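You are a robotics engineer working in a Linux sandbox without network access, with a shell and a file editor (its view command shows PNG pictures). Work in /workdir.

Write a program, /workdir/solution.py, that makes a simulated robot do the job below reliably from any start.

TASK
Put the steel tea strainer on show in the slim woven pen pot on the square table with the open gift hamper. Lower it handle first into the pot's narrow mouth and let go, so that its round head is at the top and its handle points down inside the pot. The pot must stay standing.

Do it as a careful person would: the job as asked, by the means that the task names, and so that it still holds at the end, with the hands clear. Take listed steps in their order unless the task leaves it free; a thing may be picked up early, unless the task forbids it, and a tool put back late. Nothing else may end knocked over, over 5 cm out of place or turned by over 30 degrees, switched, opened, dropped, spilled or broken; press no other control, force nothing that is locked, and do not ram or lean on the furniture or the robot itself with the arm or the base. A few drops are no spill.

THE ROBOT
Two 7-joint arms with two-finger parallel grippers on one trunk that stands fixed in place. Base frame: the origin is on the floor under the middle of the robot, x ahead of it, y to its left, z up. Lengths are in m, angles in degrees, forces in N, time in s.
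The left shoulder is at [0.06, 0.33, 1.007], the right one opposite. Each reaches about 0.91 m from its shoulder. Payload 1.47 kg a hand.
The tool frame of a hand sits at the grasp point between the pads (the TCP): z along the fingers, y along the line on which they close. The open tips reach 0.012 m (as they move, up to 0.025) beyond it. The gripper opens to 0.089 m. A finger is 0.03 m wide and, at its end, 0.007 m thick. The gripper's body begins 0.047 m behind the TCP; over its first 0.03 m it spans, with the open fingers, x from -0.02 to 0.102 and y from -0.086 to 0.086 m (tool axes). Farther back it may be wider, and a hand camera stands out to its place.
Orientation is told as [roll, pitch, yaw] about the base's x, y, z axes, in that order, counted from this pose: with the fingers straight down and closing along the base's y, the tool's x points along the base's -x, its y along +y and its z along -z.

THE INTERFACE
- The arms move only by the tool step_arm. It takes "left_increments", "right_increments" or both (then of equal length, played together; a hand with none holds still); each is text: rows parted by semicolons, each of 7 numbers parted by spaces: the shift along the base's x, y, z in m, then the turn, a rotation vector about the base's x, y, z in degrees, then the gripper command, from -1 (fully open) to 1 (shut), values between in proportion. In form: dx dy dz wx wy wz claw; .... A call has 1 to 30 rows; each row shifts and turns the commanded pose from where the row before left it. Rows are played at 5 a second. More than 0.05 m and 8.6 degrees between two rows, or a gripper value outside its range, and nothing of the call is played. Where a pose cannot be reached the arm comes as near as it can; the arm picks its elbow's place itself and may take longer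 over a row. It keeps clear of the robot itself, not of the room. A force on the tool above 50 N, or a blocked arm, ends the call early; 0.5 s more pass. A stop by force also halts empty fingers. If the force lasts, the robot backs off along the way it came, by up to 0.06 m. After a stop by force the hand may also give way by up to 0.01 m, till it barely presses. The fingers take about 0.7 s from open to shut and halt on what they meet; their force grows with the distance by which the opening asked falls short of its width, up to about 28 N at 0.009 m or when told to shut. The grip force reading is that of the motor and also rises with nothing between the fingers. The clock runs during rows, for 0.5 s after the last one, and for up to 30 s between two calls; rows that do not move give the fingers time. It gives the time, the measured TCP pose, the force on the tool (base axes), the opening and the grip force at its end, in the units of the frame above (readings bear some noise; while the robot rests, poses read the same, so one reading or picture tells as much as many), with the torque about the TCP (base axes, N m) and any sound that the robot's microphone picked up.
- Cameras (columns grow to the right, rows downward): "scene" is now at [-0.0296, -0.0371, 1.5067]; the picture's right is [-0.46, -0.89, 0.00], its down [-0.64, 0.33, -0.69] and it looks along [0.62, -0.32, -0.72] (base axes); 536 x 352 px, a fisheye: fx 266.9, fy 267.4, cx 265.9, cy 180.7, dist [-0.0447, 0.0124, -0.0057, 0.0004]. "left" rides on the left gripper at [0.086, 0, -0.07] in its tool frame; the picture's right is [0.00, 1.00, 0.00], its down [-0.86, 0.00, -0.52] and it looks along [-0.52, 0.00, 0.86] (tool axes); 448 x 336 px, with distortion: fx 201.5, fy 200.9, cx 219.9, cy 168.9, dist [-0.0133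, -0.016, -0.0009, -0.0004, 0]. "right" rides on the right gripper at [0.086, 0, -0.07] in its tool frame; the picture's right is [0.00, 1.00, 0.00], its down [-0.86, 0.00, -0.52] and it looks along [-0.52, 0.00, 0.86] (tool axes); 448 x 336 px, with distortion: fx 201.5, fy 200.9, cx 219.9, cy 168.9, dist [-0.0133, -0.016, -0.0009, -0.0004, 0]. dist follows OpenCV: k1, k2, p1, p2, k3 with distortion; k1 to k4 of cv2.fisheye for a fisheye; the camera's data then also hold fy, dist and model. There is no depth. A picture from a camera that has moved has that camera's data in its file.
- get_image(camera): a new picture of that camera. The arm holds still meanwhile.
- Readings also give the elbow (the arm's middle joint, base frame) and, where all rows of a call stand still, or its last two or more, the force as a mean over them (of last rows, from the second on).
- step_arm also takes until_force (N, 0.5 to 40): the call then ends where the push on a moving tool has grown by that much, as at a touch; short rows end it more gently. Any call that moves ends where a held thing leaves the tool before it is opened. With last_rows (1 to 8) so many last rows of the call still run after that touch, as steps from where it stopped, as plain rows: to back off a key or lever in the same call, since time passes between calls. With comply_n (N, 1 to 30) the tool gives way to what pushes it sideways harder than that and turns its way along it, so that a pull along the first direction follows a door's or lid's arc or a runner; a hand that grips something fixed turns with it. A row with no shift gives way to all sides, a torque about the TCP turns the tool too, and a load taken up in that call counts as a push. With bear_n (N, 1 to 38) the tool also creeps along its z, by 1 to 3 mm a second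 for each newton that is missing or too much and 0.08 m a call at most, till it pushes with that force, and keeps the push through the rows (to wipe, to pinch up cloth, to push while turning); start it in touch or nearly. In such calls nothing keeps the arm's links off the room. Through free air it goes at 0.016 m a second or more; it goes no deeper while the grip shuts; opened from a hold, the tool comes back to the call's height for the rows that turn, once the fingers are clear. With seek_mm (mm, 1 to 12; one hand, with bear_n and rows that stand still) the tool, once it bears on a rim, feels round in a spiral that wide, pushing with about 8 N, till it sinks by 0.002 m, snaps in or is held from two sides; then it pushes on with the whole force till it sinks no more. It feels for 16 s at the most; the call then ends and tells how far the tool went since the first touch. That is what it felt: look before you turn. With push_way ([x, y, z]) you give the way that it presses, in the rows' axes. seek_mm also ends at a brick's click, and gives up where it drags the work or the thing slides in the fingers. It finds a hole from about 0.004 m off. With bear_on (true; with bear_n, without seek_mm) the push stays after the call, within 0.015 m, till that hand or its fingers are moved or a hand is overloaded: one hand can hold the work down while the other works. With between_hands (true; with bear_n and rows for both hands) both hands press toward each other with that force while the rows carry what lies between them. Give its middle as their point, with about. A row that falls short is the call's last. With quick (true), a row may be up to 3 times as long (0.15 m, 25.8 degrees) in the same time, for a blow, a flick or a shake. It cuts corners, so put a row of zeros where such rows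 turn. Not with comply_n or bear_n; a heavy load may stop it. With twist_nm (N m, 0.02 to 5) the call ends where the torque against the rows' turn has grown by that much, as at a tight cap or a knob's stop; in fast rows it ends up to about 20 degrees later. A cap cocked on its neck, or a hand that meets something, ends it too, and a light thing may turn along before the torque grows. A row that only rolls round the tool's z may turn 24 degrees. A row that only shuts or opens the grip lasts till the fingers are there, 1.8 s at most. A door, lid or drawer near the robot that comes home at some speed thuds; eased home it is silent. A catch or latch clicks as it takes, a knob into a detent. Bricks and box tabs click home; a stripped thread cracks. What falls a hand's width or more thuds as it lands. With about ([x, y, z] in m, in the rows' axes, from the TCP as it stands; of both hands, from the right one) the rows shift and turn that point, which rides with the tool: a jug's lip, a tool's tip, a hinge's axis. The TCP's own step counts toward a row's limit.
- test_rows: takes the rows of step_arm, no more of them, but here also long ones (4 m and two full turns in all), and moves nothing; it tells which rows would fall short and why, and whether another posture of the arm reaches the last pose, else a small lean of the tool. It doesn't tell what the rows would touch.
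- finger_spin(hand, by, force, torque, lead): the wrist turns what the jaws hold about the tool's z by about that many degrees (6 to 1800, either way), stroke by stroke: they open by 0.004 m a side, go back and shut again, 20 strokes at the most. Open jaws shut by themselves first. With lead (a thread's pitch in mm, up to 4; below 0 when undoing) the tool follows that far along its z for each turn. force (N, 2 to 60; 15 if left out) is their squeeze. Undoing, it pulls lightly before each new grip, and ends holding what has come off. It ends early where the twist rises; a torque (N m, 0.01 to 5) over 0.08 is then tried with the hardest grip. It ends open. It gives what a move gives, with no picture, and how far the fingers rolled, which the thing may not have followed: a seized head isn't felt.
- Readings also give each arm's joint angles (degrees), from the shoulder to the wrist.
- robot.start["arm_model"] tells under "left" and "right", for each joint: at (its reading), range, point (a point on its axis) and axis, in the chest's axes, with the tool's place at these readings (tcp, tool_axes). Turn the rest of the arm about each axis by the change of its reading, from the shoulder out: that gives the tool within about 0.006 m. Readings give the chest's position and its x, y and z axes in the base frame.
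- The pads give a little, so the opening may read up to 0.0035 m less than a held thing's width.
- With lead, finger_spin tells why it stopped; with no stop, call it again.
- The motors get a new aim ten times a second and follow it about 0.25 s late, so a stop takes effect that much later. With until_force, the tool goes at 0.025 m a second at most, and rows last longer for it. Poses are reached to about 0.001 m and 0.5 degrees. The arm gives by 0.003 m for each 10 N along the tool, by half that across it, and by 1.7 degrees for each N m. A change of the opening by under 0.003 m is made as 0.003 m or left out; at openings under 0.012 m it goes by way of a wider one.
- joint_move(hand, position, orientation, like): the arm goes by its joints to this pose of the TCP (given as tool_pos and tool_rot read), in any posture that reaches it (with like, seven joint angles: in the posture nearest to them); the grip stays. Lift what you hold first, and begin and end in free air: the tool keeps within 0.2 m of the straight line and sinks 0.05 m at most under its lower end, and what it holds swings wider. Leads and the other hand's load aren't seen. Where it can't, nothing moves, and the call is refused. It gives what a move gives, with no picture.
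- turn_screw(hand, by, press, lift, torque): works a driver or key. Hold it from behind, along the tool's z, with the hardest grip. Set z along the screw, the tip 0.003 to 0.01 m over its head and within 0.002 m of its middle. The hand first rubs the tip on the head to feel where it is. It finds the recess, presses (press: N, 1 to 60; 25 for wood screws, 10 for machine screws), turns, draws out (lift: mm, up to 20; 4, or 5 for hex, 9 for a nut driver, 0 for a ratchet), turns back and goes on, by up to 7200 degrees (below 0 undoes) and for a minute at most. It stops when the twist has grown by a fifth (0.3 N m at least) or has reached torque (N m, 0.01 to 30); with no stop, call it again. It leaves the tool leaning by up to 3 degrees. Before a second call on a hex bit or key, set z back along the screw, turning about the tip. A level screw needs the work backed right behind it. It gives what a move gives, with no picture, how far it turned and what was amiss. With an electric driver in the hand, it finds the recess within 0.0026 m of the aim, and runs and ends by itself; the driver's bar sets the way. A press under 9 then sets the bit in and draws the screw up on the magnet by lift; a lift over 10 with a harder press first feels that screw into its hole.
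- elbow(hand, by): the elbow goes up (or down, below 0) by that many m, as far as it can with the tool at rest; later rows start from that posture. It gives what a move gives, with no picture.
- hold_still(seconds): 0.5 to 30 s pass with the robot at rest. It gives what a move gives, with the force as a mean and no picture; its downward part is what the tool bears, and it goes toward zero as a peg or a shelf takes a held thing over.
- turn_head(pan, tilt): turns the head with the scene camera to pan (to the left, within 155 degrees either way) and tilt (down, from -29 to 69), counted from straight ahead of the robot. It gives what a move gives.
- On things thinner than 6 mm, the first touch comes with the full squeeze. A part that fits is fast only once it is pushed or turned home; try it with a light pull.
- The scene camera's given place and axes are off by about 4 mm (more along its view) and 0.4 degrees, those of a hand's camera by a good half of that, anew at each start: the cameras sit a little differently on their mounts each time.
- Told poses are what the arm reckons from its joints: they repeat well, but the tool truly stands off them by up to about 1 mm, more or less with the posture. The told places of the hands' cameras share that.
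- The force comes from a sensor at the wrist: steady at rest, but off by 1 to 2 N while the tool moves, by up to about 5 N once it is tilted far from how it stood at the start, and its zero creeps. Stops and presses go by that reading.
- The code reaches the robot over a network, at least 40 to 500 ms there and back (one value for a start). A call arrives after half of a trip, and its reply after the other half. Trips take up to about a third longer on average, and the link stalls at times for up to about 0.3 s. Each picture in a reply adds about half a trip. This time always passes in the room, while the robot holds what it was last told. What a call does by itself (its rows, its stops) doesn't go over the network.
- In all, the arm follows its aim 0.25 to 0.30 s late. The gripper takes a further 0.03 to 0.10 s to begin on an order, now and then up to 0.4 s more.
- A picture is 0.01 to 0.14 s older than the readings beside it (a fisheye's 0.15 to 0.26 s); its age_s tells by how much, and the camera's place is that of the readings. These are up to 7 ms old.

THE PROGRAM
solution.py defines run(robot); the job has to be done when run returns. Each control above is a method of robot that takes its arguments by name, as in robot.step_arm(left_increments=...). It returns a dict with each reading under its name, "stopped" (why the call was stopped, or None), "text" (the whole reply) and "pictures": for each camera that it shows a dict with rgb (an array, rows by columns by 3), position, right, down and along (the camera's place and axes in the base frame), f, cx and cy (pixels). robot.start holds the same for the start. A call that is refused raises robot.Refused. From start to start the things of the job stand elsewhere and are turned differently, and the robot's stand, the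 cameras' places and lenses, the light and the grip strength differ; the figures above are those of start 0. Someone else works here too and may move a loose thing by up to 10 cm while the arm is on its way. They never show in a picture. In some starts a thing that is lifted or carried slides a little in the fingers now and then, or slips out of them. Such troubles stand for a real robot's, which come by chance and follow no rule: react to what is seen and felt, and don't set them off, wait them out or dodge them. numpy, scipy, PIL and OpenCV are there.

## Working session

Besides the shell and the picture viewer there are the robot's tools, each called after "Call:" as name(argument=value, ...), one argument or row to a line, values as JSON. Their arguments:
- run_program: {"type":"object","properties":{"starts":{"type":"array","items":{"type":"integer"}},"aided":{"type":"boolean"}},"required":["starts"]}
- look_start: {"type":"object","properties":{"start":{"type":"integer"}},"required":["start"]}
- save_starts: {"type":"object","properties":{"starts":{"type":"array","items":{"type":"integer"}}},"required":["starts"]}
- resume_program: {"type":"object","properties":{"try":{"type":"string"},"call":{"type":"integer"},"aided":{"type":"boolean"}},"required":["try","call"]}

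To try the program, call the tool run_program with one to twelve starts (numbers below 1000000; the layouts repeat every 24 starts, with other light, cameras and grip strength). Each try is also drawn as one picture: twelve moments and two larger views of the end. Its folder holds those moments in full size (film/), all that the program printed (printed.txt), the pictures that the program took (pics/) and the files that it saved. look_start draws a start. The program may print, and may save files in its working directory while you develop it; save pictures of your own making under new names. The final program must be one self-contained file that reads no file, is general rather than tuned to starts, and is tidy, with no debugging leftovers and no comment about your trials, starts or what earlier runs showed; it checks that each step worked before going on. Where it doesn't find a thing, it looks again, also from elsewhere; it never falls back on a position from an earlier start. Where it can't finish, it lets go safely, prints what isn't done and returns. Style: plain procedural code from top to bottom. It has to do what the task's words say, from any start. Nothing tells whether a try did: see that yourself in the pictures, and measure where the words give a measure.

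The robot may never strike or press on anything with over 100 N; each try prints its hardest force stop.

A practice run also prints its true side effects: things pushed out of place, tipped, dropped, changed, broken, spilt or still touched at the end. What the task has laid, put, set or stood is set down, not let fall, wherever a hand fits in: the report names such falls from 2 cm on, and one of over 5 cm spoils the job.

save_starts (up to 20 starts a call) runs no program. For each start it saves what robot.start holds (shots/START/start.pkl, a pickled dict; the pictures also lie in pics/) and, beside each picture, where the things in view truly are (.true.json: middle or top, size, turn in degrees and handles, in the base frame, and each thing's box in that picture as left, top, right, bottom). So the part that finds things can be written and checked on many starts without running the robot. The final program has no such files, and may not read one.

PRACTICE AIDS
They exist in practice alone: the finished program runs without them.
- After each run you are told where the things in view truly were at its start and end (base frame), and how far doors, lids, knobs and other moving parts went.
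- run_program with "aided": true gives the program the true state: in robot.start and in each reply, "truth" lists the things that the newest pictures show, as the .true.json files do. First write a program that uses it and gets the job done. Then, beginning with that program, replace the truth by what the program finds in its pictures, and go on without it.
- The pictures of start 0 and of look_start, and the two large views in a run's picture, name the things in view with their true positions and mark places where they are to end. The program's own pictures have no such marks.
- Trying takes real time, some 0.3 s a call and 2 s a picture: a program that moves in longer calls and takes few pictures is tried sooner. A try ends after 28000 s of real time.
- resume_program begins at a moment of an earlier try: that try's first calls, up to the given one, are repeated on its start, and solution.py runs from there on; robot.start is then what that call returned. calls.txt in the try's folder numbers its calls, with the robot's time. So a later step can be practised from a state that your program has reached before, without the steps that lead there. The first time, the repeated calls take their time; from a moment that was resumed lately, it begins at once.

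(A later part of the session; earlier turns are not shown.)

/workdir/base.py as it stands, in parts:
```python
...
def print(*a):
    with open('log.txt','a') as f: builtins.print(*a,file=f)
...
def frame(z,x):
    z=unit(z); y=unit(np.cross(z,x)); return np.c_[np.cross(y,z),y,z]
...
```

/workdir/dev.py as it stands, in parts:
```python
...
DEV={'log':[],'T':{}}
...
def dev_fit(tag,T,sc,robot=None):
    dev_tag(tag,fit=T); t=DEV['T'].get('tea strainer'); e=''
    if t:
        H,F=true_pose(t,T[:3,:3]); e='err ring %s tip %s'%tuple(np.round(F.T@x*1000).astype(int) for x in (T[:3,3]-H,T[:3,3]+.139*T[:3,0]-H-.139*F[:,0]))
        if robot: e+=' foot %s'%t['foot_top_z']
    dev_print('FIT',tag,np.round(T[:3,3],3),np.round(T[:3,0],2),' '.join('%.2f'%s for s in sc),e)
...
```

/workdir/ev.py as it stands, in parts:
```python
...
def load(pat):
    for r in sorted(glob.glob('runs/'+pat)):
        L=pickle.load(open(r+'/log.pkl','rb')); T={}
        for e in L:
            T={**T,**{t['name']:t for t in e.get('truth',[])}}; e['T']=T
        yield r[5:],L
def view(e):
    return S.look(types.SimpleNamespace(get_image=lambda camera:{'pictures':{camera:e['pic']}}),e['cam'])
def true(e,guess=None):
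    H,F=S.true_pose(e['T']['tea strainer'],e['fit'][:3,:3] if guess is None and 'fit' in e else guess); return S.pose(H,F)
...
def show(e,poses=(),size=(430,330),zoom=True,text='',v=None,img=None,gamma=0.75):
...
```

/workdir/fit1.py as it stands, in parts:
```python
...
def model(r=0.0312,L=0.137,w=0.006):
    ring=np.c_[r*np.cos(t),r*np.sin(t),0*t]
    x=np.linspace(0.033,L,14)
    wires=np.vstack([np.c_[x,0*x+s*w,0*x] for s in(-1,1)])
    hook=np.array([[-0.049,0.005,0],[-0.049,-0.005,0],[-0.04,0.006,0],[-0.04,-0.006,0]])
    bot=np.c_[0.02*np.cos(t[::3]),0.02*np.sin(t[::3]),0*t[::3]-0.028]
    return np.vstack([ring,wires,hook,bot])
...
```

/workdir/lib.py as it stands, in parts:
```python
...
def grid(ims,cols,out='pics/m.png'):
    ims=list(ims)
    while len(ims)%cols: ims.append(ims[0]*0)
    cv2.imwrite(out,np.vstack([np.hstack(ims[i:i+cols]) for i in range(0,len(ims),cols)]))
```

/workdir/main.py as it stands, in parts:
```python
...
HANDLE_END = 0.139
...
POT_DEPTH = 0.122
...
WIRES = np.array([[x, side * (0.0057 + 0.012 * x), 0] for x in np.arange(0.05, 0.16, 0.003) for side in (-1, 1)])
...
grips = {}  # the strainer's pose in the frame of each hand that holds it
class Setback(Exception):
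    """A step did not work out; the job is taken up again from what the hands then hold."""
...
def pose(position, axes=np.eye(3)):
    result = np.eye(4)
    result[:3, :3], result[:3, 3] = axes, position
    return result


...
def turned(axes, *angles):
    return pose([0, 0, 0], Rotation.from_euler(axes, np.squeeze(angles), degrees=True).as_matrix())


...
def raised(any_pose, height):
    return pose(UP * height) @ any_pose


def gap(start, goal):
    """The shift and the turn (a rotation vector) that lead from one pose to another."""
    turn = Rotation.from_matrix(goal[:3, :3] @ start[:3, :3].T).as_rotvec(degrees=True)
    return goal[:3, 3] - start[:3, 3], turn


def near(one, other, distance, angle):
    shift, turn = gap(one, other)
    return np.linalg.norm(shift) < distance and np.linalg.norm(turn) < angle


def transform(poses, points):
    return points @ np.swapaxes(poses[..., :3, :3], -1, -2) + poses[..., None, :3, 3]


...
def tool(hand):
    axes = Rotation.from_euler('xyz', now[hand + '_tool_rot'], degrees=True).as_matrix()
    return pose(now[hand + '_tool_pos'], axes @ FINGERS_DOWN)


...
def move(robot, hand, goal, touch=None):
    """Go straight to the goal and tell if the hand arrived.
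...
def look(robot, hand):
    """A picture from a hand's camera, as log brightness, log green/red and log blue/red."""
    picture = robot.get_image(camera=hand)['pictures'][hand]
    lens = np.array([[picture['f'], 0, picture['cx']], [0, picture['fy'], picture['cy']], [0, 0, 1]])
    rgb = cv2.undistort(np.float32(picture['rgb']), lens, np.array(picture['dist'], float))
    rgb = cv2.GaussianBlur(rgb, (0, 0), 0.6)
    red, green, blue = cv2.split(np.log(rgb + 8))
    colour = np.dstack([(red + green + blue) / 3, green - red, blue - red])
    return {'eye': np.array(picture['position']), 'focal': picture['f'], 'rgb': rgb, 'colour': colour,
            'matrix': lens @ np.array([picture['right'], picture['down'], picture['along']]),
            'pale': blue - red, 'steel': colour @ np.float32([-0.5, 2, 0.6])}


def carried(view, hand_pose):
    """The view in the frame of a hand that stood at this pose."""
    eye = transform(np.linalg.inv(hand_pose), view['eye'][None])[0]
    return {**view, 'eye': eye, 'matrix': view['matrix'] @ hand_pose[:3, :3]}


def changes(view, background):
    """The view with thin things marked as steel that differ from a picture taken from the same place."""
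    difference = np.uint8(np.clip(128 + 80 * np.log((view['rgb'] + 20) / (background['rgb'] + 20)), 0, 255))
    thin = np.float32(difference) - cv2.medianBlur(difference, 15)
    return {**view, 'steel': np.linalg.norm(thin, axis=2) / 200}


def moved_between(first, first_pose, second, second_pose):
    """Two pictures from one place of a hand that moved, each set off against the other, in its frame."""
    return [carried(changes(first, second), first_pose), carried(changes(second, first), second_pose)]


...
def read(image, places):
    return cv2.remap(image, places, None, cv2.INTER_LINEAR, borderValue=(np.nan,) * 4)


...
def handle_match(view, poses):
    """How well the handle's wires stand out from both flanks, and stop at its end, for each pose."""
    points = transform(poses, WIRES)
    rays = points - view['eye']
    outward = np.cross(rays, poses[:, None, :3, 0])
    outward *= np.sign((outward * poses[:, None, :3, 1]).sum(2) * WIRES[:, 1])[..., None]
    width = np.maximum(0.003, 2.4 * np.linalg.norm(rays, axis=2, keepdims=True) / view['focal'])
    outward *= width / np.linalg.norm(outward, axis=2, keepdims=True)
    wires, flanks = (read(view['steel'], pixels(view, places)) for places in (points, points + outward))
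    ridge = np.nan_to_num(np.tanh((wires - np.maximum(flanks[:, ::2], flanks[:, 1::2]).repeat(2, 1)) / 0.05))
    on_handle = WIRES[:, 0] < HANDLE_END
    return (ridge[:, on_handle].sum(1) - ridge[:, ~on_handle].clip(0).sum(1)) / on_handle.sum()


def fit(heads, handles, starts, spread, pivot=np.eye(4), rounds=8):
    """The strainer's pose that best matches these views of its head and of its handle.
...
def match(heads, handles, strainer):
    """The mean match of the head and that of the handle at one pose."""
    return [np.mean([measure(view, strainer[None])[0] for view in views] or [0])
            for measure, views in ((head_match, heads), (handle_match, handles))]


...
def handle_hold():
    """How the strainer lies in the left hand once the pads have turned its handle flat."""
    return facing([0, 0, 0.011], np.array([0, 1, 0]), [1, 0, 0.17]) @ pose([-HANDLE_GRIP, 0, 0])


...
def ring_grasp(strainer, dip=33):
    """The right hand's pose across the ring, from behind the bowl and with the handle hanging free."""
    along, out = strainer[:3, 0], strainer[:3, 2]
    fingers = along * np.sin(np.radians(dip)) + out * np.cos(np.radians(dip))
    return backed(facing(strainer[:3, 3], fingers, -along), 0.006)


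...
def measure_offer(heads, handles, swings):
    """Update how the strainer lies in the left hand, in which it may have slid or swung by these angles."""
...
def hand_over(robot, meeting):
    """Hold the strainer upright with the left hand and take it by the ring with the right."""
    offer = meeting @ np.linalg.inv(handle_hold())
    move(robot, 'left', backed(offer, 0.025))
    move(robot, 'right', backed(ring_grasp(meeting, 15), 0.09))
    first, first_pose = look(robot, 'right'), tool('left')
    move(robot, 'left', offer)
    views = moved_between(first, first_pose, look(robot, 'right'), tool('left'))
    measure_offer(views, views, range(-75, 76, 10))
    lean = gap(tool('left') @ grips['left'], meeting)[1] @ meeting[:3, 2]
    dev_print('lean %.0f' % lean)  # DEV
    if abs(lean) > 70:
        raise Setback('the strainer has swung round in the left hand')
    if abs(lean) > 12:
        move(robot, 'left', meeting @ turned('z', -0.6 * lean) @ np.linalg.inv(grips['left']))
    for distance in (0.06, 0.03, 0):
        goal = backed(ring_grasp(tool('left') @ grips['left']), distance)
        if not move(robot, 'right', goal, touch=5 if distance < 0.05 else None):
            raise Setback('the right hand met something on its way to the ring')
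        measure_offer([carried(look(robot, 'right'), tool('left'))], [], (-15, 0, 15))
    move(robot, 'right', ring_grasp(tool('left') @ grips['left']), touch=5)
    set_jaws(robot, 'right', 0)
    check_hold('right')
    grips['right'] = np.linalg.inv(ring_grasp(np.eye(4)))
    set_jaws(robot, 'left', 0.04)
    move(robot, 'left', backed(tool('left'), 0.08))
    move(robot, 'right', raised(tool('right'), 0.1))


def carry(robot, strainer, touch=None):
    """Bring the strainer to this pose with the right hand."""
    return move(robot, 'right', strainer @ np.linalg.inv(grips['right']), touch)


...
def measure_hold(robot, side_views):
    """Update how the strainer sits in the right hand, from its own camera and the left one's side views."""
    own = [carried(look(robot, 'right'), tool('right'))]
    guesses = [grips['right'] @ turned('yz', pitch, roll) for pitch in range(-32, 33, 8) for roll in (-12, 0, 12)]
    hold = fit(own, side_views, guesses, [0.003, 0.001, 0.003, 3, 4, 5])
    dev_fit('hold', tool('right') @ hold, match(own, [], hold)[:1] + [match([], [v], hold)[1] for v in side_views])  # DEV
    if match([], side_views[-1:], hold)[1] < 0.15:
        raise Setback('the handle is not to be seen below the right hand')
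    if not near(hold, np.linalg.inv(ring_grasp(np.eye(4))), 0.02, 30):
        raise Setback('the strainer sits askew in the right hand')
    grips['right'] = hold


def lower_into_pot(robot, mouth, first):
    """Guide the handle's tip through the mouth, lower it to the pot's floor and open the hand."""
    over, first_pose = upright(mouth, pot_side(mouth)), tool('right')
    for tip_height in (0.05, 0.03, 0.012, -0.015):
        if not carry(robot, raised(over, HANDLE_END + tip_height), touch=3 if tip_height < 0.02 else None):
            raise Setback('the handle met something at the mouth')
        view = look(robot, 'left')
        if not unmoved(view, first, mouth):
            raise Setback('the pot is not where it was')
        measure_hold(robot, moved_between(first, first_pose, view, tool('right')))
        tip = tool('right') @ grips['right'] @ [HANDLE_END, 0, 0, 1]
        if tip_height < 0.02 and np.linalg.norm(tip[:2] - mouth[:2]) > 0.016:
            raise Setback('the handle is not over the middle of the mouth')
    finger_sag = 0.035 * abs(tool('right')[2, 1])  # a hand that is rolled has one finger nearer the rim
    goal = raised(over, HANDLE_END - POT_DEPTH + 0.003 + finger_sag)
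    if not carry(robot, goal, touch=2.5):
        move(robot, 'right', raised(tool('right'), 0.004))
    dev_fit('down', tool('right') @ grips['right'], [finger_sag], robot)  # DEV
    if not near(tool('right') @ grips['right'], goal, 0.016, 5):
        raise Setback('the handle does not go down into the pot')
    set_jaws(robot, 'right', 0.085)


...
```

View /workdir/pics/m.png

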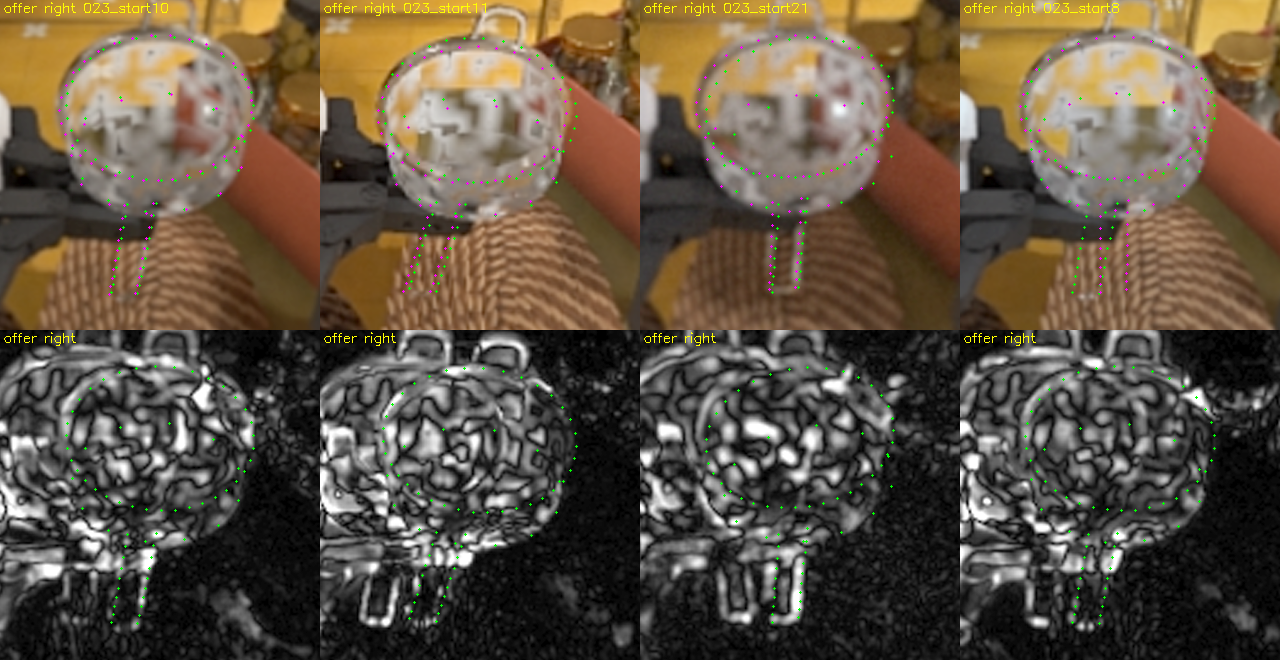

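```bash
cd /workdir && python3 - <<'EOF'
s=open('main.py').read()
def rep(a,b):
    global s
    assert s.count(a)==1,a
    s=s.replace(a,b)
rep('''    points = transform(poses, WIRES)
    rays''','''    model = WIRES[WIRES[:, 0] > view['hidden']]
    points = transform(poses, model)
    rays''')
rep(".sum(2) * WIRES[:, 1])",".sum(2) * model[:, 1])")
rep("on_handle = WIRES[:, 0] < HANDLE_END","on_handle = model[:, 0] < HANDLE_END")
rep("""'pale': blue - red, 'steel': colour @ np.float32([-0.5, 2, 0.6])}""","""'pale': blue - red, 'steel': colour @ np.float32([-0.5, 2, 0.6]), 'hidden': 0}""")
rep('''def moved_between(first, first_pose, second, second_pose):
    """Two pictures from one place of a hand that moved, each set off against the other, in its frame."""
    return [carried(changes(first, second), first_pose), carried(changes(second, first), second_pose)]
''','''def moved_between(first, first_pose, second, second_pose, hidden=0):
    """Two pictures from one place of a hand that moved, each set off against the other, in its frame.

    The handle is left out of account up to the distance hidden from the ring's middle.
    """
    views = carried(changes(first, second), first_pose), carried(changes(second, first), second_pose)
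    return [{**view, 'hidden': hidden} for view in views]
''')
rep("look(robot, 'right'), tool('left'))\n    measure_offer(views","look(robot, 'right'), tool('left'), hidden=0.095)\n    measure_offer(views")
rep('''    guesses = [grips['right'] @ turned('yz', pitch, roll) for pitch in range(-32, 33, 8) for roll in (-12, 0, 12)]
''','''    meant = np.linalg.inv(ring_grasp(np.eye(4)))
    guesses = [pose(meant[:3, 3], grips['right'][:3, :3]) @ turned('yz', pitch, roll)
               for pitch in range(-32, 33, 8) for roll in (-12, 0, 12)]
''')
rep("near(hold, np.linalg.inv(ring_grasp(np.eye(4))), 0.02, 30)","near(hold, meant, 0.02, 30)")
rep('''    finger_sag = 0.035 * abs(tool('right')[2, 1])  # a hand that is rolled has one finger nearer the rim
    goal = raised(over, HANDLE_END - POT_DEPTH + 0.003 + finger_sag)
    if not carry(robot, goal, touch=2.5):
        move(robot, 'right', raised(tool('right'), 0.004))
    dev_fit('down', tool('right') @ grips['right'], [finger_sag], robot)  # DEV
    if not near(tool('right') @ grips['right'], goal, 0.016, 5):
        raise Setback('the handle does not go down into the pot')
''','''    standing = raised(over, HANDLE_END - POT_DEPTH)
    carry(robot, raised(standing, -0.018), touch=2.5)
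    dev_fit('down', tool('right') @ grips['right'], [tool('right')[2, 1]], robot)  # DEV
    if not near(tool('right') @ grips['right'], standing, 0.022, 5):
        raise Setback('the handle does not go down into the pot')
    roll = abs(tool('right')[2, 1])  # the lower finger of a rolled hand sinks toward the rim as it opens
    move(robot, 'right', raised(tool('right'), 0.004 + 0.02 * roll))
''')
open('main.py','w').write(s)
EOF
cat main.py dev.py > solution.py; cat > t.py <<'EOF'
import ev,numpy as np,solution as S,cv2,sys,time
np.set_printoptions(suppress=True)
for n,L in ev.load(sys.argv[1]):
    E=[e for e in L if e['tag']=='offer'][:2]; v=[ev.view(e) for e in E]
    T=ev.true(E[1]); h=np.linalg.inv(E[1]['left'])@T; out=[]
    for hid in (0,0.085,0.095,0.105):
        V=S.moved_between(v[0],E[0]['left'],v[1],E[1]['left'],hid)
        grip=S.pose([S.HANDLE_GRIP,0,0]); t0=time.time()
        g=[S.handle_hold()@grip@S.turned('z',sw)@np.linalg.inv(grip) for sw in range(-75,76,10)]
        f=S.fit(V,V,g,[0.006,0.006,0.002,0,0,7],grip)
        out.append('%5.1f (%.2f %.2f)'%(S.gap(f,h)[1]@h[:3,2],*[S.match([],[x],f)[1] for x in V]))
    print(n,*out,'%.1fs'%(time.time()-t0))
EOF
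python3 t.py '023*'
```

```text
023_start10   0.1 (0.13 0.47)   0.4 (0.38 0.51)   0.4 (0.47 0.48)   0.5 (0.28 0.41) 0.9s
023_start11  -0.7 (0.36 0.00)  -0.6 (0.78 0.32)  -0.7 (0.93 0.42)  -0.5 (0.92 0.29) 1.0s
023_start21   0.8 (0.37 0.37)   1.0 (0.83 0.55)   1.0 (0.84 0.46)   1.1 (0.82 0.34) 0.8s
023_start8   7.5 (0.16 -0.15)   0.5 (0.24 0.33)   0.5 (0.47 0.36)   0.4 (0.40 0.39) 0.9s
```

```bash
cd /workdir && cat > sm.py <<'EOF'
import sys,glob,re,numpy as np
num=lambda s:[float(x) for x in re.findall(r'-?\d+\.?\d*',s)]
for r in sorted(glob.glob('runs/'+sys.argv[1]),key=lambda r:(r[:8],int(r.split('start')[1]))):
    out=[];off=[];hold=[];stops=[]
    def flush():
        global off,hold,stops
        if stops: out.append('st%d h%.2f/%.2f'%(len(stops),min(s[0] for s in stops),min(s[1] for s in stops)))
        if off: out.append('off%d %.2f %s'%(len(off),min(o[0] for o in off),off[-1][1]))
        if hold: out.append('hold%d %.2f %s'%(len(hold),min(o[0] for o in hold),hold[-1][1]))
        off=[];hold=[];stops=[]
    for l in open(r+'/log.txt'):
        l=l.rstrip(); sc=num(l.split(']')[2].split('err')[0]) if l.startswith('FIT') else None
        err=' '.join('%d'%x for x in num(l.split('err')[1])[:6]) if 'err ring' in l else ''
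        if l.startswith('FIT stop'): stops.append(sc); continue
        if l.startswith('FIT offer'): off.append((sc[0],'['+err+']')); continue
        if l.startswith('FIT hold'): hold.append((sc[-1],'['+err+']')); continue
        if l.startswith('FIT survey'): flush(); out.append('SV %s %.2f'%(l.split()[2],sc[1]))
        elif l.startswith('POT'): flush(); out.append('pot'+l.split()[2])
        elif l.startswith('HOLD lifted'): flush(); x=num(l); out.append('z%.0f s%.2f'%(x[2]*1000,x[3]))
        elif l.startswith('lean'): flush(); out.append(l)
        elif l.startswith('FIT down'): flush(); out.append('roll%.2f %s'%(sc[0],l.split('foot')[1][2:7] if 'foot' in l else ''))
        elif l.startswith('FIT end'): out.append('end %.2f %.2f'%tuple(sc))
        elif l.startswith('SETBACK') or l.startswith('REFUSED'): flush(); out.append('**'+l[8:60]+'**')
        elif 'left the tool' in l: flush(); out.append('!!LOST')
        elif l.startswith('posture') and num(l)[0]<8: out.append(l[:18])
    print(r[5:],'|'.join(out))
EOF
python3 sm.py '023*'
```

```text
023_start8 pot0.70|SV 0.66 0.48|st2 h0.65/0.70|pot0.69|SV 0.73 0.40|st3 h0.65/0.48|z15 s0.06|off1 0.58 [1 2 1 -1 -16 3]|lean 1|off3 0.63 [0 1 -2 -1 -15 0]|pot0.67|hold4 0.57 [11 0 2 11 0 5]|roll0.00 0.637|end 0.71 0.67
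023_start10 pot0.67|SV 0.80 0.66|st3 h0.59/0.41|z17 s0.06|off1 0.73 [-2 1 -3 -2 1 -2]|lean -6|off3 0.60 [-2 1 -1 -2 -4 -1]|pot0.61|hold4 0.26 [6 -2 3 6 -3 -3]|roll0.00 0.634|end 0.68 0.81
023_start11 pot0.64|SV 0.79 0.43|st2 h0.52/0.37|pot0.64|SV 0.83 0.23|st3 h0.50/0.66|z12 s0.01|off1 0.68 [5 1 3 5 3 1]|lean -12|off3 0.52 [8 2 0 8 -8 0]|pot0.64|hold4 0.42 [9 1 -1 9 1 -3]|roll0.00 0.641|end 0.51 0.65
023_start21 pot0.41|SV 0.84 0.39|st3 h0.43/0.73|z16 s0.17|off1 0.66 [-1 4 -1 -1 1 0]|lean -1|off3 0.63 [-2 4 0 -3 -6 1]|pot0.73|hold4 0.57 [2 -5 2 2 -6 5]|roll0.00 0.631|end 0.79 0.61
```

Call:
run_program(
  starts=[24,25,26,27,28,29,30,31,33,36,38,47],
  aided=true,
)

```text
start 24: the program ran to its end; ended at 133 s after 80 calls; force stops 0; side effects: none; picture: runs/024_start24/film.png
truly, at the start (base frame, m): tea strainer middle [0.675, 0.173, 0.65], turned -135.0 degrees; woven pen pot middle [0.701, -0.048, 0.683], turned 106.0 degrees; incense box middle [0.774, -0.102, 0.737], turned -143.0 degrees; agarbatti stick middle [0.616, 0.05, 0.712], turned -135.0 degrees; incense holder middle [0.61, 0.044, 0.641], turned -135.0 degrees; snack jar middle [0.837, 0.025, 0.726], turned -146.0 degrees
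truly, at the end (base frame, m): tea strainer middle [0.702, -0.049, 0.72], turned -170.0 degrees; woven pen pot middle [0.701, -0.048, 0.682], turned 106.0 degrees; agarbatti stick middle [0.616, 0.05, 0.712], turned -135.0 degrees; incense box middle [0.774, -0.102, 0.737], turned -143.0 degrees; incense holder middle [0.61, 0.044, 0.641], turned -135.0 degrees; oval woven mat middle [0.666, 0.138, 0.623], turned -135.0 degrees; snack jar middle [0.837, 0.025, 0.726], turned -146.0 degrees; snack jar middle [0.853, 0.152, 0.718], turned -162.0 degrees; snack jar middle [0.868, 0.228, 0.717], turned -170.0 degrees; spice jar middle [0.893, 0.072, 0.725], turned -154.0 degrees; incense box middle [0.922, 0.127, 0.756], turned -115.0 degrees
The strainer stands in the pen pot.

start 25: the program ran to its end; ended at 186 s after 107 calls; force stops 0; side effects: none; picture: runs/024_start25/film.png
truly, at the start (base frame, m): tea strainer middle [0.648, 0.082, 0.65], turned -135.0 degrees; woven pen pot middle [0.661, -0.146, 0.683], turned 170.0 degrees; agarbatti stick middle [0.588, -0.041, 0.712], turned -135.0 degrees; incense box middle [0.747, -0.194, 0.737], turned -143.0 degrees; incense holder middle [0.582, -0.047, 0.641], turned -135.0 degrees
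truly, at the end (base frame, m): tea strainer middle [0.662, -0.146, 0.721], turned -163.0 degrees; woven pen pot middle [0.661, -0.146, 0.682], turned 170.0 degrees; agarbatti stick middle [0.588, -0.041, 0.712], turned -135.0 degrees; incense box middle [0.747, -0.194, 0.737], turned -143.0 degrees; incense holder middle [0.582, -0.047, 0.641], turned -135.0 degrees; oval woven mat middle [0.638, 0.047, 0.623], turned -135.0 degrees; snack jar middle [0.809, -0.066, 0.726], turned -146.0 degrees; snack jar middle [0.826, 0.06, 0.718], turned -162.0 degrees; snack jar middle [0.84, 0.137, 0.717], turned -170.0 degrees
Setback: the strainer is not where it was
The strainer stands in the pen pot.

start 26: the program ran to its end; ended at 130 s after 80 calls; force stops 0; side effects: none; picture: runs/024_start26/film.png
truly, at the start (base frame, m): tea strainer middle [0.8, 0.048, 0.65], turned -135.0 degrees; woven pen pot middle [0.823, -0.172, 0.683], turned -175.0 degrees
truly, at the end (base frame, m): tea strainer middle [0.824, -0.174, 0.72], turned -168.0 degrees; woven pen pot middle [0.823, -0.172, 0.682], turned -175.0 degrees; agarbatti stick middle [0.741, -0.075, 0.712], turned -135.0 degrees; incense box middle [0.899, -0.228, 0.737], turned -143.0 degrees; incense holder middle [0.735, -0.081, 0.641], turned -135.0 degrees; oval woven mat middle [0.791, 0.013, 0.623], turned -135.0 degrees; snack jar middle [0.962, -0.1, 0.726], turned -146.0 degrees; snack jar middle [0.979, 0.026, 0.718], turned -162.0 degrees; snack jar middle [0.993, 0.103, 0.717], turned -170.0 degrees; spice jar middle [1.018, -0.053, 0.725], turned -154.0 degrees
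The strainer stands in the pen pot.

start 27: the program ran to its end; ended at 203 s after 107 calls; force stops 0; side effects: none; picture: runs/024_start27/film.png
truly, at the start (base frame, m): tea strainer middle [0.694, 0.058, 0.65], turned -135.0 degrees; woven pen pot middle [0.712, -0.165, 0.683], turned 53.0 degrees; agarbatti stick middle [0.635, -0.065, 0.712], turned -135.0 degrees
truly, at the end (base frame, m): tea strainer middle [0.71, -0.164, 0.72], turned -171.0 degrees; woven pen pot middle [0.71, -0.165, 0.682], turned 53.0 degrees; agarbatti stick middle [0.636, -0.065, 0.712], turned -136.0 degrees; incense box middle [0.793, -0.218, 0.737], turned -143.0 degrees; incense holder middle [0.629, -0.072, 0.641], turned -136.0 degrees; oval woven mat middle [0.686, 0.022, 0.623], turned -136.0 degrees; snack jar middle [0.856, -0.09, 0.726], turned -146.0 degrees; snack jar middle [0.872, 0.036, 0.718], turned -162.0 degrees; snack jar middle [0.887, 0.113, 0.717], turned -170.0 degrees; spice jar middle [0.912, -0.044, 0.725], turned -154.0 degrees
Setback: the strainer is not where it was
The strainer stands in the pen pot.

start 28: the program ran to its end; ended at 129 s after 81 calls; force stops 0; side effects: none; picture: runs/024_start28/film.png
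truly, at the start (base frame, m): tea strainer middle [0.671, 0.105, 0.65], turned -135.0 degrees; woven pen pot middle [0.701, -0.117, 0.683], turned 117.0 degrees; agarbatti stick middle [0.612, -0.018, 0.712], turned -135.0 degrees; incense box middle [0.77, -0.17, 0.737], turned -143.0 degrees; incense holder middle [0.605, -0.024, 0.641], turned -135.0 degrees
truly, at the end (base frame, m): tea strainer middle [0.7, -0.118, 0.721], turned -159.0 degrees; woven pen pot middle [0.7, -0.118, 0.682], turned 116.0 degrees; agarbatti stick middle [0.612, -0.018, 0.712], turned -135.0 degrees; incense box middle [0.77, -0.17, 0.737], turned -143.0 degrees; incense holder middle [0.606, -0.024, 0.641], turned -135.0 degrees; oval woven mat middle [0.662, 0.07, 0.623], turned -135.0 degrees; snack jar middle [0.832, -0.043, 0.726], turned -146.0 degrees; snack jar middle [0.849, 0.084, 0.718], turned -162.0 degrees; snack jar middle [0.863, 0.16, 0.717], turned -170.0 degrees; spice jar middle [0.888, 0.004, 0.725], turned -154.0 degrees; incense box middle [0.917, 0.059, 0.756], turned -115.0 degrees
The strainer stands in the pen pot.

start 29: the program ran to its end; ended at 440 s after 217 calls; force stops 0; side effects: none; picture: runs/024_start29/film.png
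truly, at the start (base frame, m): tea strainer middle [0.723, 0.055, 0.65], turned -135.0 degrees; woven pen pot middle [0.769, -0.14, 0.683], turned -135.0 degrees; incense box middle [0.822, -0.221, 0.737], turned -143.0 degrees; incense holder middle [0.658, -0.075, 0.641], turned -135.0 degrees
truly, at the end (base frame, m): tea strainer middle [0.769, -0.139, 0.721], turned -165.0 degrees; woven pen pot middle [0.769, -0.14, 0.682], turned -135.0 degrees; agarbatti stick middle [0.665, -0.069, 0.712], turned -135.0 degrees; incense box middle [0.822, -0.221, 0.737], turned -143.0 degrees; incense holder middle [0.658, -0.075, 0.641], turned -135.0 degrees; snack jar middle [0.885, -0.094, 0.726], turned -146.0 degrees; oval woven mat middle [0.715, 0.019, 0.623], turned -135.0 degrees; snack jar middle [0.901, 0.033, 0.718], turned -162.0 degrees; snack jar middle [0.916, 0.11, 0.717], turned -170.0 degrees; spice jar middle [0.941, -0.047, 0.725], turned -154.0 degrees; incense box middle [0.97, 0.008, 0.756], turned -115.0 degrees
Setback: the strainer is not where it was
Setback: the handle is not over the middle of the mouth
Setback: the handle is not to be seen below the right hand
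The strainer stands in the pen pot.

start 30: the program ran to its end; ended at 193 s after 107 calls; force stops 0; side effects: none; picture: runs/024_start30/film.png
truly, at the start (base frame, m): tea strainer middle [0.696, 0.06, 0.65], turned -135.0 degrees; woven pen pot middle [0.742, -0.135, 0.683], turned -135.0 degrees; agarbatti stick middle [0.636, -0.064, 0.712], turned -135.0 degrees; incense box middle [0.795, -0.216, 0.737], turned -143.0 degrees
truly, at the end (base frame, m): tea strainer middle [0.742, -0.135, 0.721], turned 177.0 degrees; woven pen pot middle [0.742, -0.135, 0.682], turned -135.0 degrees; agarbatti stick middle [0.637, -0.064, 0.712], turned -135.0 degrees; incense box middle [0.795, -0.216, 0.737], turned -143.0 degrees; incense holder middle [0.63, -0.07, 0.641], turned -135.0 degrees; oval woven mat middle [0.687, 0.024, 0.623], turned -135.0 degrees; snack jar middle [0.857, -0.089, 0.726], turned -146.0 degrees; snack jar middle [0.874, 0.038, 0.718], turned -162.0 degrees; snack jar middle [0.888, 0.114, 0.717], turned -170.0 degrees; spice jar middle [0.913, -0.042, 0.725], turned -154.0 degrees; incense box middle [0.942, 0.013, 0.756], turned -115.0 degrees; snack jar middle [0.952, 0.08, 0.736], turned -178.0 degrees
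Setback: the strainer is not where it was
The strainer stands in the pen pot.

start 31: the program ran to its end; ended at 433 s after 230 calls; force stops 0; side effects: none; picture: runs/024_start31/film.png
truly, at the start (base frame, m): tea strainer middle [0.69, 0.054, 0.65], turned -135.0 degrees; woven pen pot middle [0.736, -0.141, 0.683], turned -135.0 degrees; agarbatti stick middle [0.631, -0.069, 0.712], turned -135.0 degrees; incense box middle [0.789, -0.222, 0.737], turned -143.0 degrees
truly, at the end (base frame, m): tea strainer middle [0.732, -0.14, 0.721], turned -168.0 degrees; woven pen pot middle [0.734, -0.141, 0.682], turned -136.0 degrees; agarbatti stick middle [0.631, -0.069, 0.712], turned -135.0 degrees; incense box middle [0.789, -0.222, 0.737], turned -143.0 degrees; incense holder middle [0.625, -0.076, 0.641], turned -135.0 degrees; snack jar middle [0.852, -0.094, 0.726], turned -146.0 degrees; oval woven mat middle [0.682, 0.018, 0.623], turned -135.0 degrees; snack jar middle [0.868, 0.032, 0.718], turned -162.0 degrees; snack jar middle [0.882, 0.109, 0.717], turned -170.0 degrees; spice jar middle [0.907, -0.048, 0.725], turned -154.0 degrees; incense box middle [0.937, 0.007, 0.756], turned -115.0 degrees; snack jar middle [0.947, 0.075, 0.736], turned -178.0 degrees
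Setback: the strainer is not where it was
Setback: the handle is not to be seen below the right hand
Setback: the handle is not over the middle of the mouth
The strainer stands in the pen pot.

start 33: the program ran to its end; ended at 184 s after 107 calls; force stops 0; side effects: none; picture: runs/024_start33/film.png
truly, at the start (base frame, m): tea strainer middle [0.837, 0.201, 0.65], turned -135.0 degrees; woven pen pot middle [0.867, -0.01, 0.683], turned -179.0 degrees
truly, at the end (base frame, m): tea strainer middle [0.865, -0.008, 0.721], turned -164.0 degrees; woven pen pot middle [0.867, -0.009, 0.682], turned -178.0 degrees; agarbatti stick middle [0.779, 0.078, 0.712], turned -135.0 degrees; incense box middle [0.936, -0.075, 0.737], turned -143.0 degrees; incense holder middle [0.772, 0.072, 0.641], turned -135.0 degrees; oval woven mat middle [0.829, 0.165, 0.623], turned -135.0 degrees; snack jar middle [0.999, 0.053, 0.726], turned -146.0 degrees; snack jar middle [1.015, 0.179, 0.718], turned -162.0 degrees; snack jar middle [1.029, 0.256, 0.717], turned -170.0 degrees; spice jar middle [1.055, 0.099, 0.725], turned -154.0 degrees; incense box middle [1.084, 0.154, 0.756], turned -115.0 degrees
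Setback: the strainer is not where it was
The strainer stands in the pen pot.

start 36: the program ran to its end; ended at 161 s after 80 calls; force stops 0; side effects: none; picture: runs/024_start36/film.png
truly, at the start (base frame, m): tea strainer middle [0.811, 0.175, 0.65], turned -135.0 degrees; woven pen pot middle [0.817, -0.054, 0.683], turned 33.0 degrees; agarbatti stick middle [0.752, 0.052, 0.712], turned -135.0 degrees; incense box middle [0.91, -0.101, 0.737], turned -143.0 degrees; oval woven mat middle [0.801, 0.139, 0.623], turned -135.0 degrees; incense holder middle [0.745, 0.045, 0.641], turned -135.0 degrees
truly, at the end (base frame, m): tea strainer middle [0.818, -0.049, 0.72], turned -137.0 degrees; woven pen pot middle [0.817, -0.054, 0.682], turned 32.0 degrees; agarbatti stick middle [0.752, 0.052, 0.712], turned -135.0 degrees; incense box middle [0.91, -0.101, 0.737], turned -143.0 degrees; incense holder middle [0.746, 0.045, 0.641], turned -135.0 degrees; oval woven mat middle [0.802, 0.139, 0.623], turned -135.0 degrees; snack jar middle [0.972, 0.027, 0.726], turned -146.0 degrees; snack jar middle [0.989, 0.153, 0.718], turned -162.0 degrees
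The strainer stands in the pen pot.

start 38: the program ran to its end; ended at 177 s after 92 calls; force stops 0; side effects: none; picture: runs/024_start38/film.png
truly, at the start (base frame, m): tea strainer middle [0.694, -0.013, 0.65], turned -135.0 degrees; woven pen pot middle [0.706, -0.243, 0.683], turned -140.0 degrees; agarbatti stick middle [0.635, -0.136, 0.712], turned -135.0 degrees; oval woven mat middle [0.684, -0.048, 0.623], turned -135.0 degrees
truly, at the end (base frame, m): tea strainer middle [0.705, -0.244, 0.721], turned -174.0 degrees; woven pen pot middle [0.706, -0.243, 0.682], turned -140.0 degrees; agarbatti stick middle [0.635, -0.136, 0.712], turned -135.0 degrees; incense box middle [0.793, -0.289, 0.737], turned -143.0 degrees; incense holder middle [0.629, -0.142, 0.641], turned -135.0 degrees; oval woven mat middle [0.685, -0.048, 0.623], turned -135.0 degrees; snack jar middle [0.856, -0.161, 0.726], turned -146.0 degrees; snack jar middle [0.872, -0.035, 0.718], turned -162.0 degrees; snack jar middle [0.887, 0.042, 0.717], turned -170.0 degrees; spice jar middle [0.912, -0.114, 0.725], turned -154.0 degrees
The strainer stands in the pen pot.

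start 47: the program ran to its end; ended at 149 s after 80 calls; force stops 0; side effects: none; picture: runs/024_start47/film.png
truly, at the start (base frame, m): tea strainer middle [0.816, 0.103, 0.65], turned -135.0 degrees; woven pen pot middle [0.865, -0.112, 0.683], turned -68.0 degrees
truly, at the end (base frame, m): tea strainer middle [0.862, -0.112, 0.721], turned -175.0 degrees; woven pen pot middle [0.865, -0.112, 0.682], turned -68.0 degrees; agarbatti stick middle [0.757, -0.02, 0.712], turned -135.0 degrees; incense box middle [0.915, -0.172, 0.737], turned -143.0 degrees; incense holder middle [0.75, -0.026, 0.641], turned -135.0 degrees; oval woven mat middle [0.807, 0.068, 0.623], turned -135.0 degrees; snack jar middle [0.977, -0.045, 0.726], turned -146.0 degrees; snack jar middle [0.994, 0.082, 0.718], turned -162.0 degrees; snack jar middle [1.008, 0.158, 0.717], turned -170.0 degrees; spice jar middle [1.033, 0.002, 0.725], turned -154.0 degrees; incense box middle [1.062, 0.057, 0.756], turned -115.0 degrees; snack jar middle [1.073, 0.124, 0.736], turned -178.0 degrees
The strainer stands in the pen pot.
```

```bash
cd /workdir && python3 sm.py '024*'
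```

```text
024_start24 pot0.61|SV 0.87 0.66|st3 h0.64/0.62|z14 s0.02|off1 0.68 [-1 0 -3 -1 0 -4]|lean -8|off3 0.53 [0 -1 -7 0 -3 -5]|pot0.51|hold4 0.74 [1 -2 -2 1 2 4]|roll0.04 0.625|end 0.83 0.68
024_start25 pot0.51|SV 0.80 0.69|st2 h0.06/-0.20|**the strainer is not where it was**|pot0.46|SV 0.79 0.42|st3 h0.59/0.21|z12 s0.01|off1 0.69 [2 -3 -2 2 0 -1]|lean -9|off3 0.52 [2 -2 -2 1 -7 -3]|pot0.49|hold4 0.71 [3 -1 -3 3 1 1]|roll0.06 0.625|end 0.81 0.64
024_start26 pot0.67|SV 0.83 0.58|st3 h0.55/0.52|z12 s0.05|off1 0.64 [2 -2 -2 2 0 -1]|lean -7|off3 0.58 [3 -2 -2 2 -17 -1]|pot0.75|hold4 0.73 [5 -1 -2 5 3 0]|roll0.04 0.627|end 0.81 0.58
024_start27 pot0.57|SV 0.80 0.55|st2 h0.13/-0.18|**the strainer is not where it was**|pot0.54|SV 0.75 0.59|st3 h0.51/0.26|z13 s0.13|off1 0.70 [0 0 -2 0 1 -1]|lean -5|off3 0.61 [0 1 -2 0 -4 -1]|pot0.59|hold4 0.83 [3 0 -2 3 1 -2]|roll0.02 0.625|end 0.75 0.62
024_start28 pot0.52|SV 0.88 0.49|st3 h0.65/0.37|z13 s-0.05|off1 0.77 [1 -1 3 1 -2 1]|lean -13|off3 0.58 [-1 -1 1 -1 -4 1]|pot0.52|hold4 0.76 [5 -2 0 5 1 -1]|roll0.02 0.625|end 0.70 0.57
024_start29 pot0.64|SV 0.76 0.51|st2 h0.15/-0.21|**the strainer is not where it was**|pot0.64|SV 0.68 0.20|st3 h0.55/0.09|z11 s0.03|off1 0.62 [-2 2 -4 -2 3 -5]|lean -8|off3 0.59 [-5 2 -4 -5 -5 -4]|pot0.60|hold4 0.43 [-6 1 -4 -10 -29 9]|**the handle is not over the middle of the mouth**|pot0.54|hold4 0.07 [-3 2 -3 -3 2 6]|**the handle is not to be seen below the right hand**|pot0.65|SV 0.76 0.51|st3 h0.55/0.40|z11 s0.05|off1 0.64 [-2 2 -4 -2 2 -5]|lean -7|off3 0.57 [-5 0 -4 -5 -1 -4]|pot0.54|hold4 0.38 [0 -1 -2 0 1 1]|roll0.03 0.625|end 0.70 0.77
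024_start30 pot0.59|SV 0.80 0.36|st2 h0.17/0.04|**the strainer is not where it was**|pot0.60|SV 0.85 0.27|st3 h0.57/0.11|z13 s0.03|off1 0.74 [1 0 -4 1 0 -3]|lean -12|off3 0.57 [-1 0 -7 -1 -5 -4]|pot0.60|hold4 0.60 [1 -2 -2 1 7 0]|roll0.07 0.624|end 0.74 0.74
024_start31 pot0.49|SV 0.71 0.01|pot0.46|SV 0.75 0.44|st2 h0.15/-0.15|**the strainer is not where it was**|pot0.48|SV 0.72 0.24|st3 h0.53/-0.04|z12 s0.06|off1 0.68 [-2 2 -2 -2 2 -3]|lean -7|off3 0.52 [2 1 -1 1 10 -4]|pot0.62|hold4 -0.01 [-1 -2 2 -23 65 35]|**the handle is not to be seen below the right hand**|pot0.66|hold4 0.51 [0 1 0 -2 21 -10]|**the handle is not over the middle of the mouth**|pot0.48|SV 0.75 0.42|st3 h0.61/0.32|z15 s0.11|off1 0.69 [0 1 -1 0 2 -3]|lean -4|off3 0.69 [-1 0 -1 -1 -4 -1]|pot0.61|hold4 0.24 [4 -1 3 4 -1 7]|roll0.03 0.625|end 0.70 0.76
024_start33 pot0.65|SV 0.76 0.43|st2 h0.11/0.12|**the strainer is not where it was**|pot0.64|SV 0.72 0.54|st3 h0.55/0.37|z17 s-0.01|off1 0.75 [2 2 0 2 3 -1]|lean -15|off3 0.52 [4 1 -2 4 -8 -2]|pot0.66|hold4 0.53 [5 1 -2 5 -8 3]|roll0.00 0.626|end 0.74 0.76
024_start36 pot0.71|SV 0.91 0.63|st3 h0.51/0.29|z12 s0.01|off1 0.68 [3 0 0 3 1 2]|lean -9|off3 0.55 [5 1 -3 5 10 -3]|pot0.75|hold4 0.77 [3 1 -3 2 -18 5]|roll-0.19 0.631|end 0.80 0.60
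024_start38 pot0.32|SV 0.75 0.40|pot0.42|SV 0.75 0.67|st3 h0.56/0.37|z15 s0.07|off1 0.65 [1 3 -2 1 1 -1]|lean -6|off3 0.57 [1 2 -4 1 0 -1]|pot0.60|hold4 0.80 [5 2 2 5 -1 5]|roll0.01 0.625|end 0.67 0.59
024_start47 pot0.66|SV 0.88 0.42|st3 h0.51/0.50|z14 s0.03|off1 0.69 [1 -3 1 1 0 2]|lean -9|off3 0.57 [-2 -1 0 -2 -14 -1]|pot0.59|hold4 0.62 [0 -2 -2 0 2 3]|roll0.11 0.624|end 0.66 0.67
```

```bash
cd /workdir && cat > t.py <<'EOF'
import ev,numpy as np,solution as S,cv2
ims=[]
for pat in ('024_start29','024_start31','024_start36'):
  for n,L in ev.load(pat):
    i=[k for k,e in enumerate(L) if e['tag'].startswith('pot close') and e['cam']=='left'][0]
    first=L[i]; E=[e for e in L[i+1:] if e['tag']=='hold' and e['cam']=='left'][:4]; v0=ev.view(first)
    row=[]
    for e in E[2:]:
        v=ev.view(e); T=ev.true(e,E[1]['fit'][:3,:3]); F=e['fit']
        ch=S.changes(v,v0)['steel']; g=cv2.cvtColor(np.uint8(np.clip(ch*600,0,255)),cv2.COLOR_GRAY2BGR)
        row+=[ev.show(e,[T,F],size=(330,230),text=n),ev.show(e,[T],size=(330,230),img=g)]
    ims+=row
ev.grid(ims,4)
EOF
python3 t.py; grep "FIT hold" runs/024_start{29,31,36}/log.txt | sed -E 's/.*start//; s/log.txt:FIT hold \[[^]]*\]//' | cut -c1-110 | head -30
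```

```text
29/ [ 0.05  0.06 -1.  ] 0.33 0.60 0.43 err ring [-11  -2  -4] tip [-11   1   5]
29/ [-0.02 -0.02 -1.  ] 0.41 0.60 0.46 err ring [-1 -1 -1] tip [-2  3  3]
29/ [-0.01 -0.07 -1.  ] 0.38 0.33 0.46 err ring [-8  0 -4] tip [-8 -7  1]
29/ [ 0.12 -0.13 -0.98] 0.52 0.04 0.62 err ring [-6  1 -4] tip [-10 -29   9]
29/ [-0.13  0.19 -0.97] 0.29 0.94 0.73 err ring [ 0 -3  0] tip [-1  2  2]
29/ [-0.    0.01 -1.  ] 0.37 0.94 0.67 err ring [ 0 -1  0] tip [0 4 2]
29/ [ 0.   -0.02 -1.  ] 0.39 0.91 0.71 err ring [-2 -2  0] tip [-2  2  2]
29/ [ 0.04  0.03 -1.  ] 0.53 0.62 0.07 err ring [-3  2 -3] tip [-3  2  6]
29/ [ 0.01  0.03 -1.  ] 0.33 0.90 0.79 err ring [-1  0 -1] tip [-1  0  1]
29/ [ 0.01 -0.   -1.  ] 0.36 0.90 0.58 err ring [-2 -1 -1] tip [-2  1  3]
29/ [-0.02 -0.01 -1.  ] 0.38 0.72 0.38 err ring [-1 -1 -2] tip [-1  1  0]
29/ [ 0.01  0.01 -1.  ] 0.39 0.51 0.44 err ring [ 0 -1 -2] tip [0 1 1]
31/ [ 0.03 -0.1  -0.99] 0.17 0.85 0.86 err ring [1 2 4] tip [ 1 -1  8]
31/ [-0.01  0.01 -1.  ] 0.11 0.87 0.66 err ring [-3  0  6] tip [-3 -2  7]
31/ [ 0.01  0.   -1.  ] 0.24 0.78 0.41 err ring [3 1 4] tip [ 3 -3  8]
31/ [ 0.32  0.4  -0.86] 0.37 0.42 -0.01 err ring [-1 -2  2] tip [-23  65  35]
31/ [ 0.    0.01 -1.  ] 0.21 0.79 0.62 err ring [ 2 -2  3] tip [ 2 -4  7]
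31/ [-0.   -0.01 -1.  ] 0.25 0.79 0.70 err ring [ 4 -1  5] tip [ 4 -1  6]
31/ [-0.01 -0.01 -1.  ] 0.20 0.73 0.54 err ring [11  2  6] tip [11 -1  6]
31/ [-0.03  0.19 -0.98] 0.42 0.06 0.51 err ring [0 1 0] tip [ -2  21 -10]
31/ [ 0.01  0.05 -1.  ] 0.24 0.88 0.86 err ring [ 4 -1  5] tip [ 4 -2  8]
31/ [-0.   -0.01 -1.  ] 0.12 0.91 0.61 err ring [0 1 4] tip [0 1 8]
31/ [-0.  0. -1.] 0.29 0.81 0.24 err ring [ 5 -2  4] tip [ 5 -3  6]
31/ [ 0.01 -0.   -1.  ] 0.34 0.43 0.48 err ring [ 4 -1  3] tip [ 4 -1  7]
36/ [ 0.06 -0.09 -0.99] 0.57 0.66 0.95 err ring [ 3  0 -3] tip [ 3 -2 -2]
36/ [-0.01 -0.   -1.  ] 0.58 0.64 0.95 err ring [ 4  1 -2] tip [ 4 -3 -1]
36/ [ 0.    0.01 -1.  ] 0.57 0.39 0.90 err ring [ 6  1 -3] tip [ 6 -2  0]
36/ [ 0.05 -0.1  -0.99] 0.54 0.20 0.77 err ring [ 3  1 -3] tip [  2 -18   5]
```

View /workdir/pics/m.png

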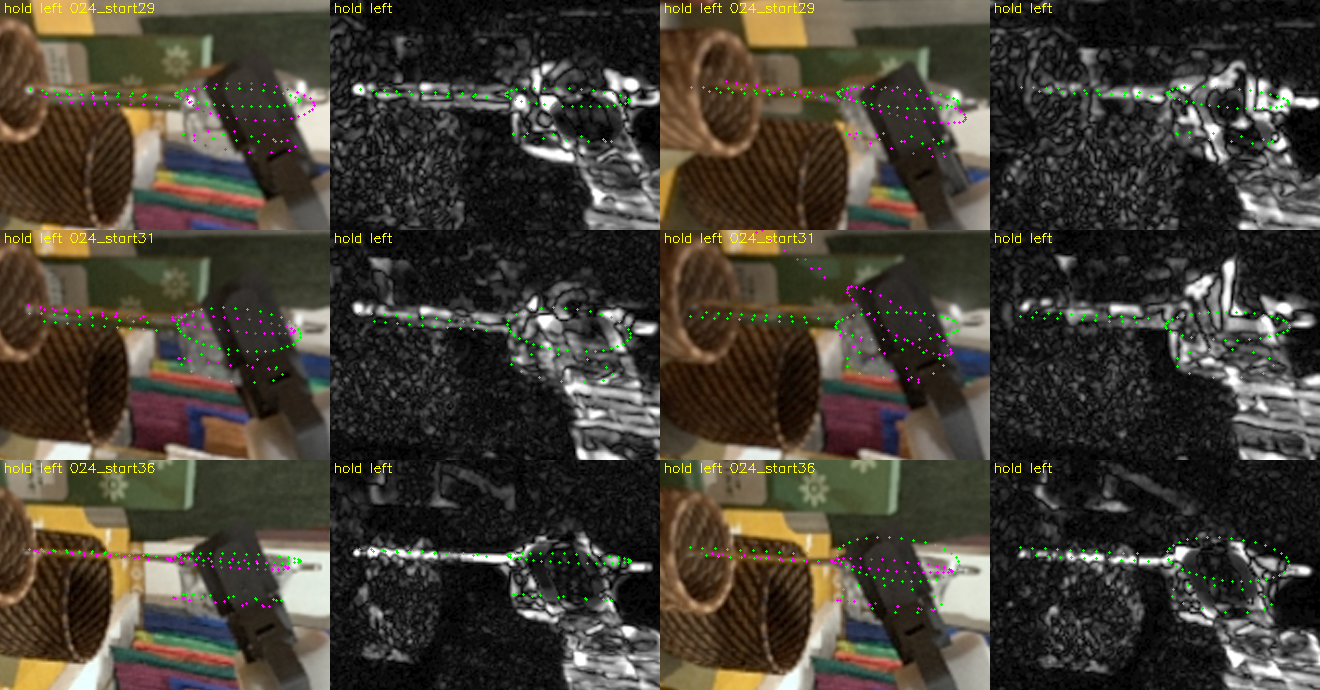

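```bash
cd /workdir && cat > slide.py <<'EOF'
import ev,numpy as np,solution as S,sys
np.set_printoptions(suppress=True)
for n,L in ev.load(sys.argv[1]):
    out=[]
    for hand,tags in (('left',('offer',)),('right',('hold','pot close'))):
        P=[]
        for e in L:
            t=[x for x in e['truth'] if x['name']=='tea strainer']
            if t and e['tag'].startswith(tags):
                M=np.linalg.inv(e[hand]); P.append(np.r_[S.transform(M,np.array([t[0]['centre'],t[0]['handles'][0]])).ravel(),e['t']])
        P=np.array(P)
        if len(P)>1:
            d=np.diff(P,axis=0); d=d[d[:,6]<25]; k=np.abs(d[:,:6]).max(1).argmax()
            out.append('%s max step %s'%(hand[0],np.round(d[k,3:6]*1000).astype(int)))
    print(n,*out)
EOF
python3 slide.py '02[34]*'; python3 slide.py '011*'; cat > t.py <<'EOF'
import ev,numpy as np,solution as S,cv2
ims=[]
for n,L in list(ev.load('024*'))[:6]:
    e=[e for e in L if e['tag']=='hold' and e['cam']=='right'][0]
    ims.append(ev.show(e,[ev.true(e)],zoom=False,text=n))
ev.grid(ims,3)
EOF
python3 t.py
```

```text
023_start10 l max step [0 0 0] r max step [-1  1 -1]
023_start11 l max step [0 1 0] r max step [-1  3  0]
023_start21 l max step [ 0 -1 -1] r max step [-3  2 -1]
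023_start8 l max step [-1 -1  0] r max step [0 2 0]
024_start24 l max step [-1  0  0] r max step [1 1 0]
024_start25 l max step [0 1 0] r max step [ 1  0 -1]
024_start26 l max step [-1  0  0] r max step [ 0 -1  0]
024_start27 l max step [-1  0  0] r max step [ 1  0 -1]
024_start28 l max step [0 0 1] r max step [-1  0  0]
024_start29 l max step [ 0 -1  0] r max step [ 1 -2  0]
024_start30 l max step [-1  0 -1] r max step [2 1 3]
024_start31 l max step [1 0 1] r max step [ 0 -1  0]
024_start33 l max step [0 0 0] r max step [ 0 -1  0]
024_start36 l max step [0 0 0] r max step [-1  0  0]
024_start38 l max step [ 0  0 -1] r max step [1 1 0]
024_start47 l max step [0 0 0] r max step [-1  0  0]
011_start1 l max step [ 0  0 -1] r max step [2 0 1]
011_start10 l max step [ 0  0 -2]
011_start11 l max step [0 0 0] r max step [-2 -2  0]
011_start14 l max step [0 0 0] r max step [0 0 0]
011_start19 l max step [0 0 0] r max step [0 0 0]
011_start21 l max step [-1  0  1]
011_start22 l max step [0 0 0] r max step [-1 -1  0]
011_start8 l max step [0 0 0] r max step [0 0 0]
```

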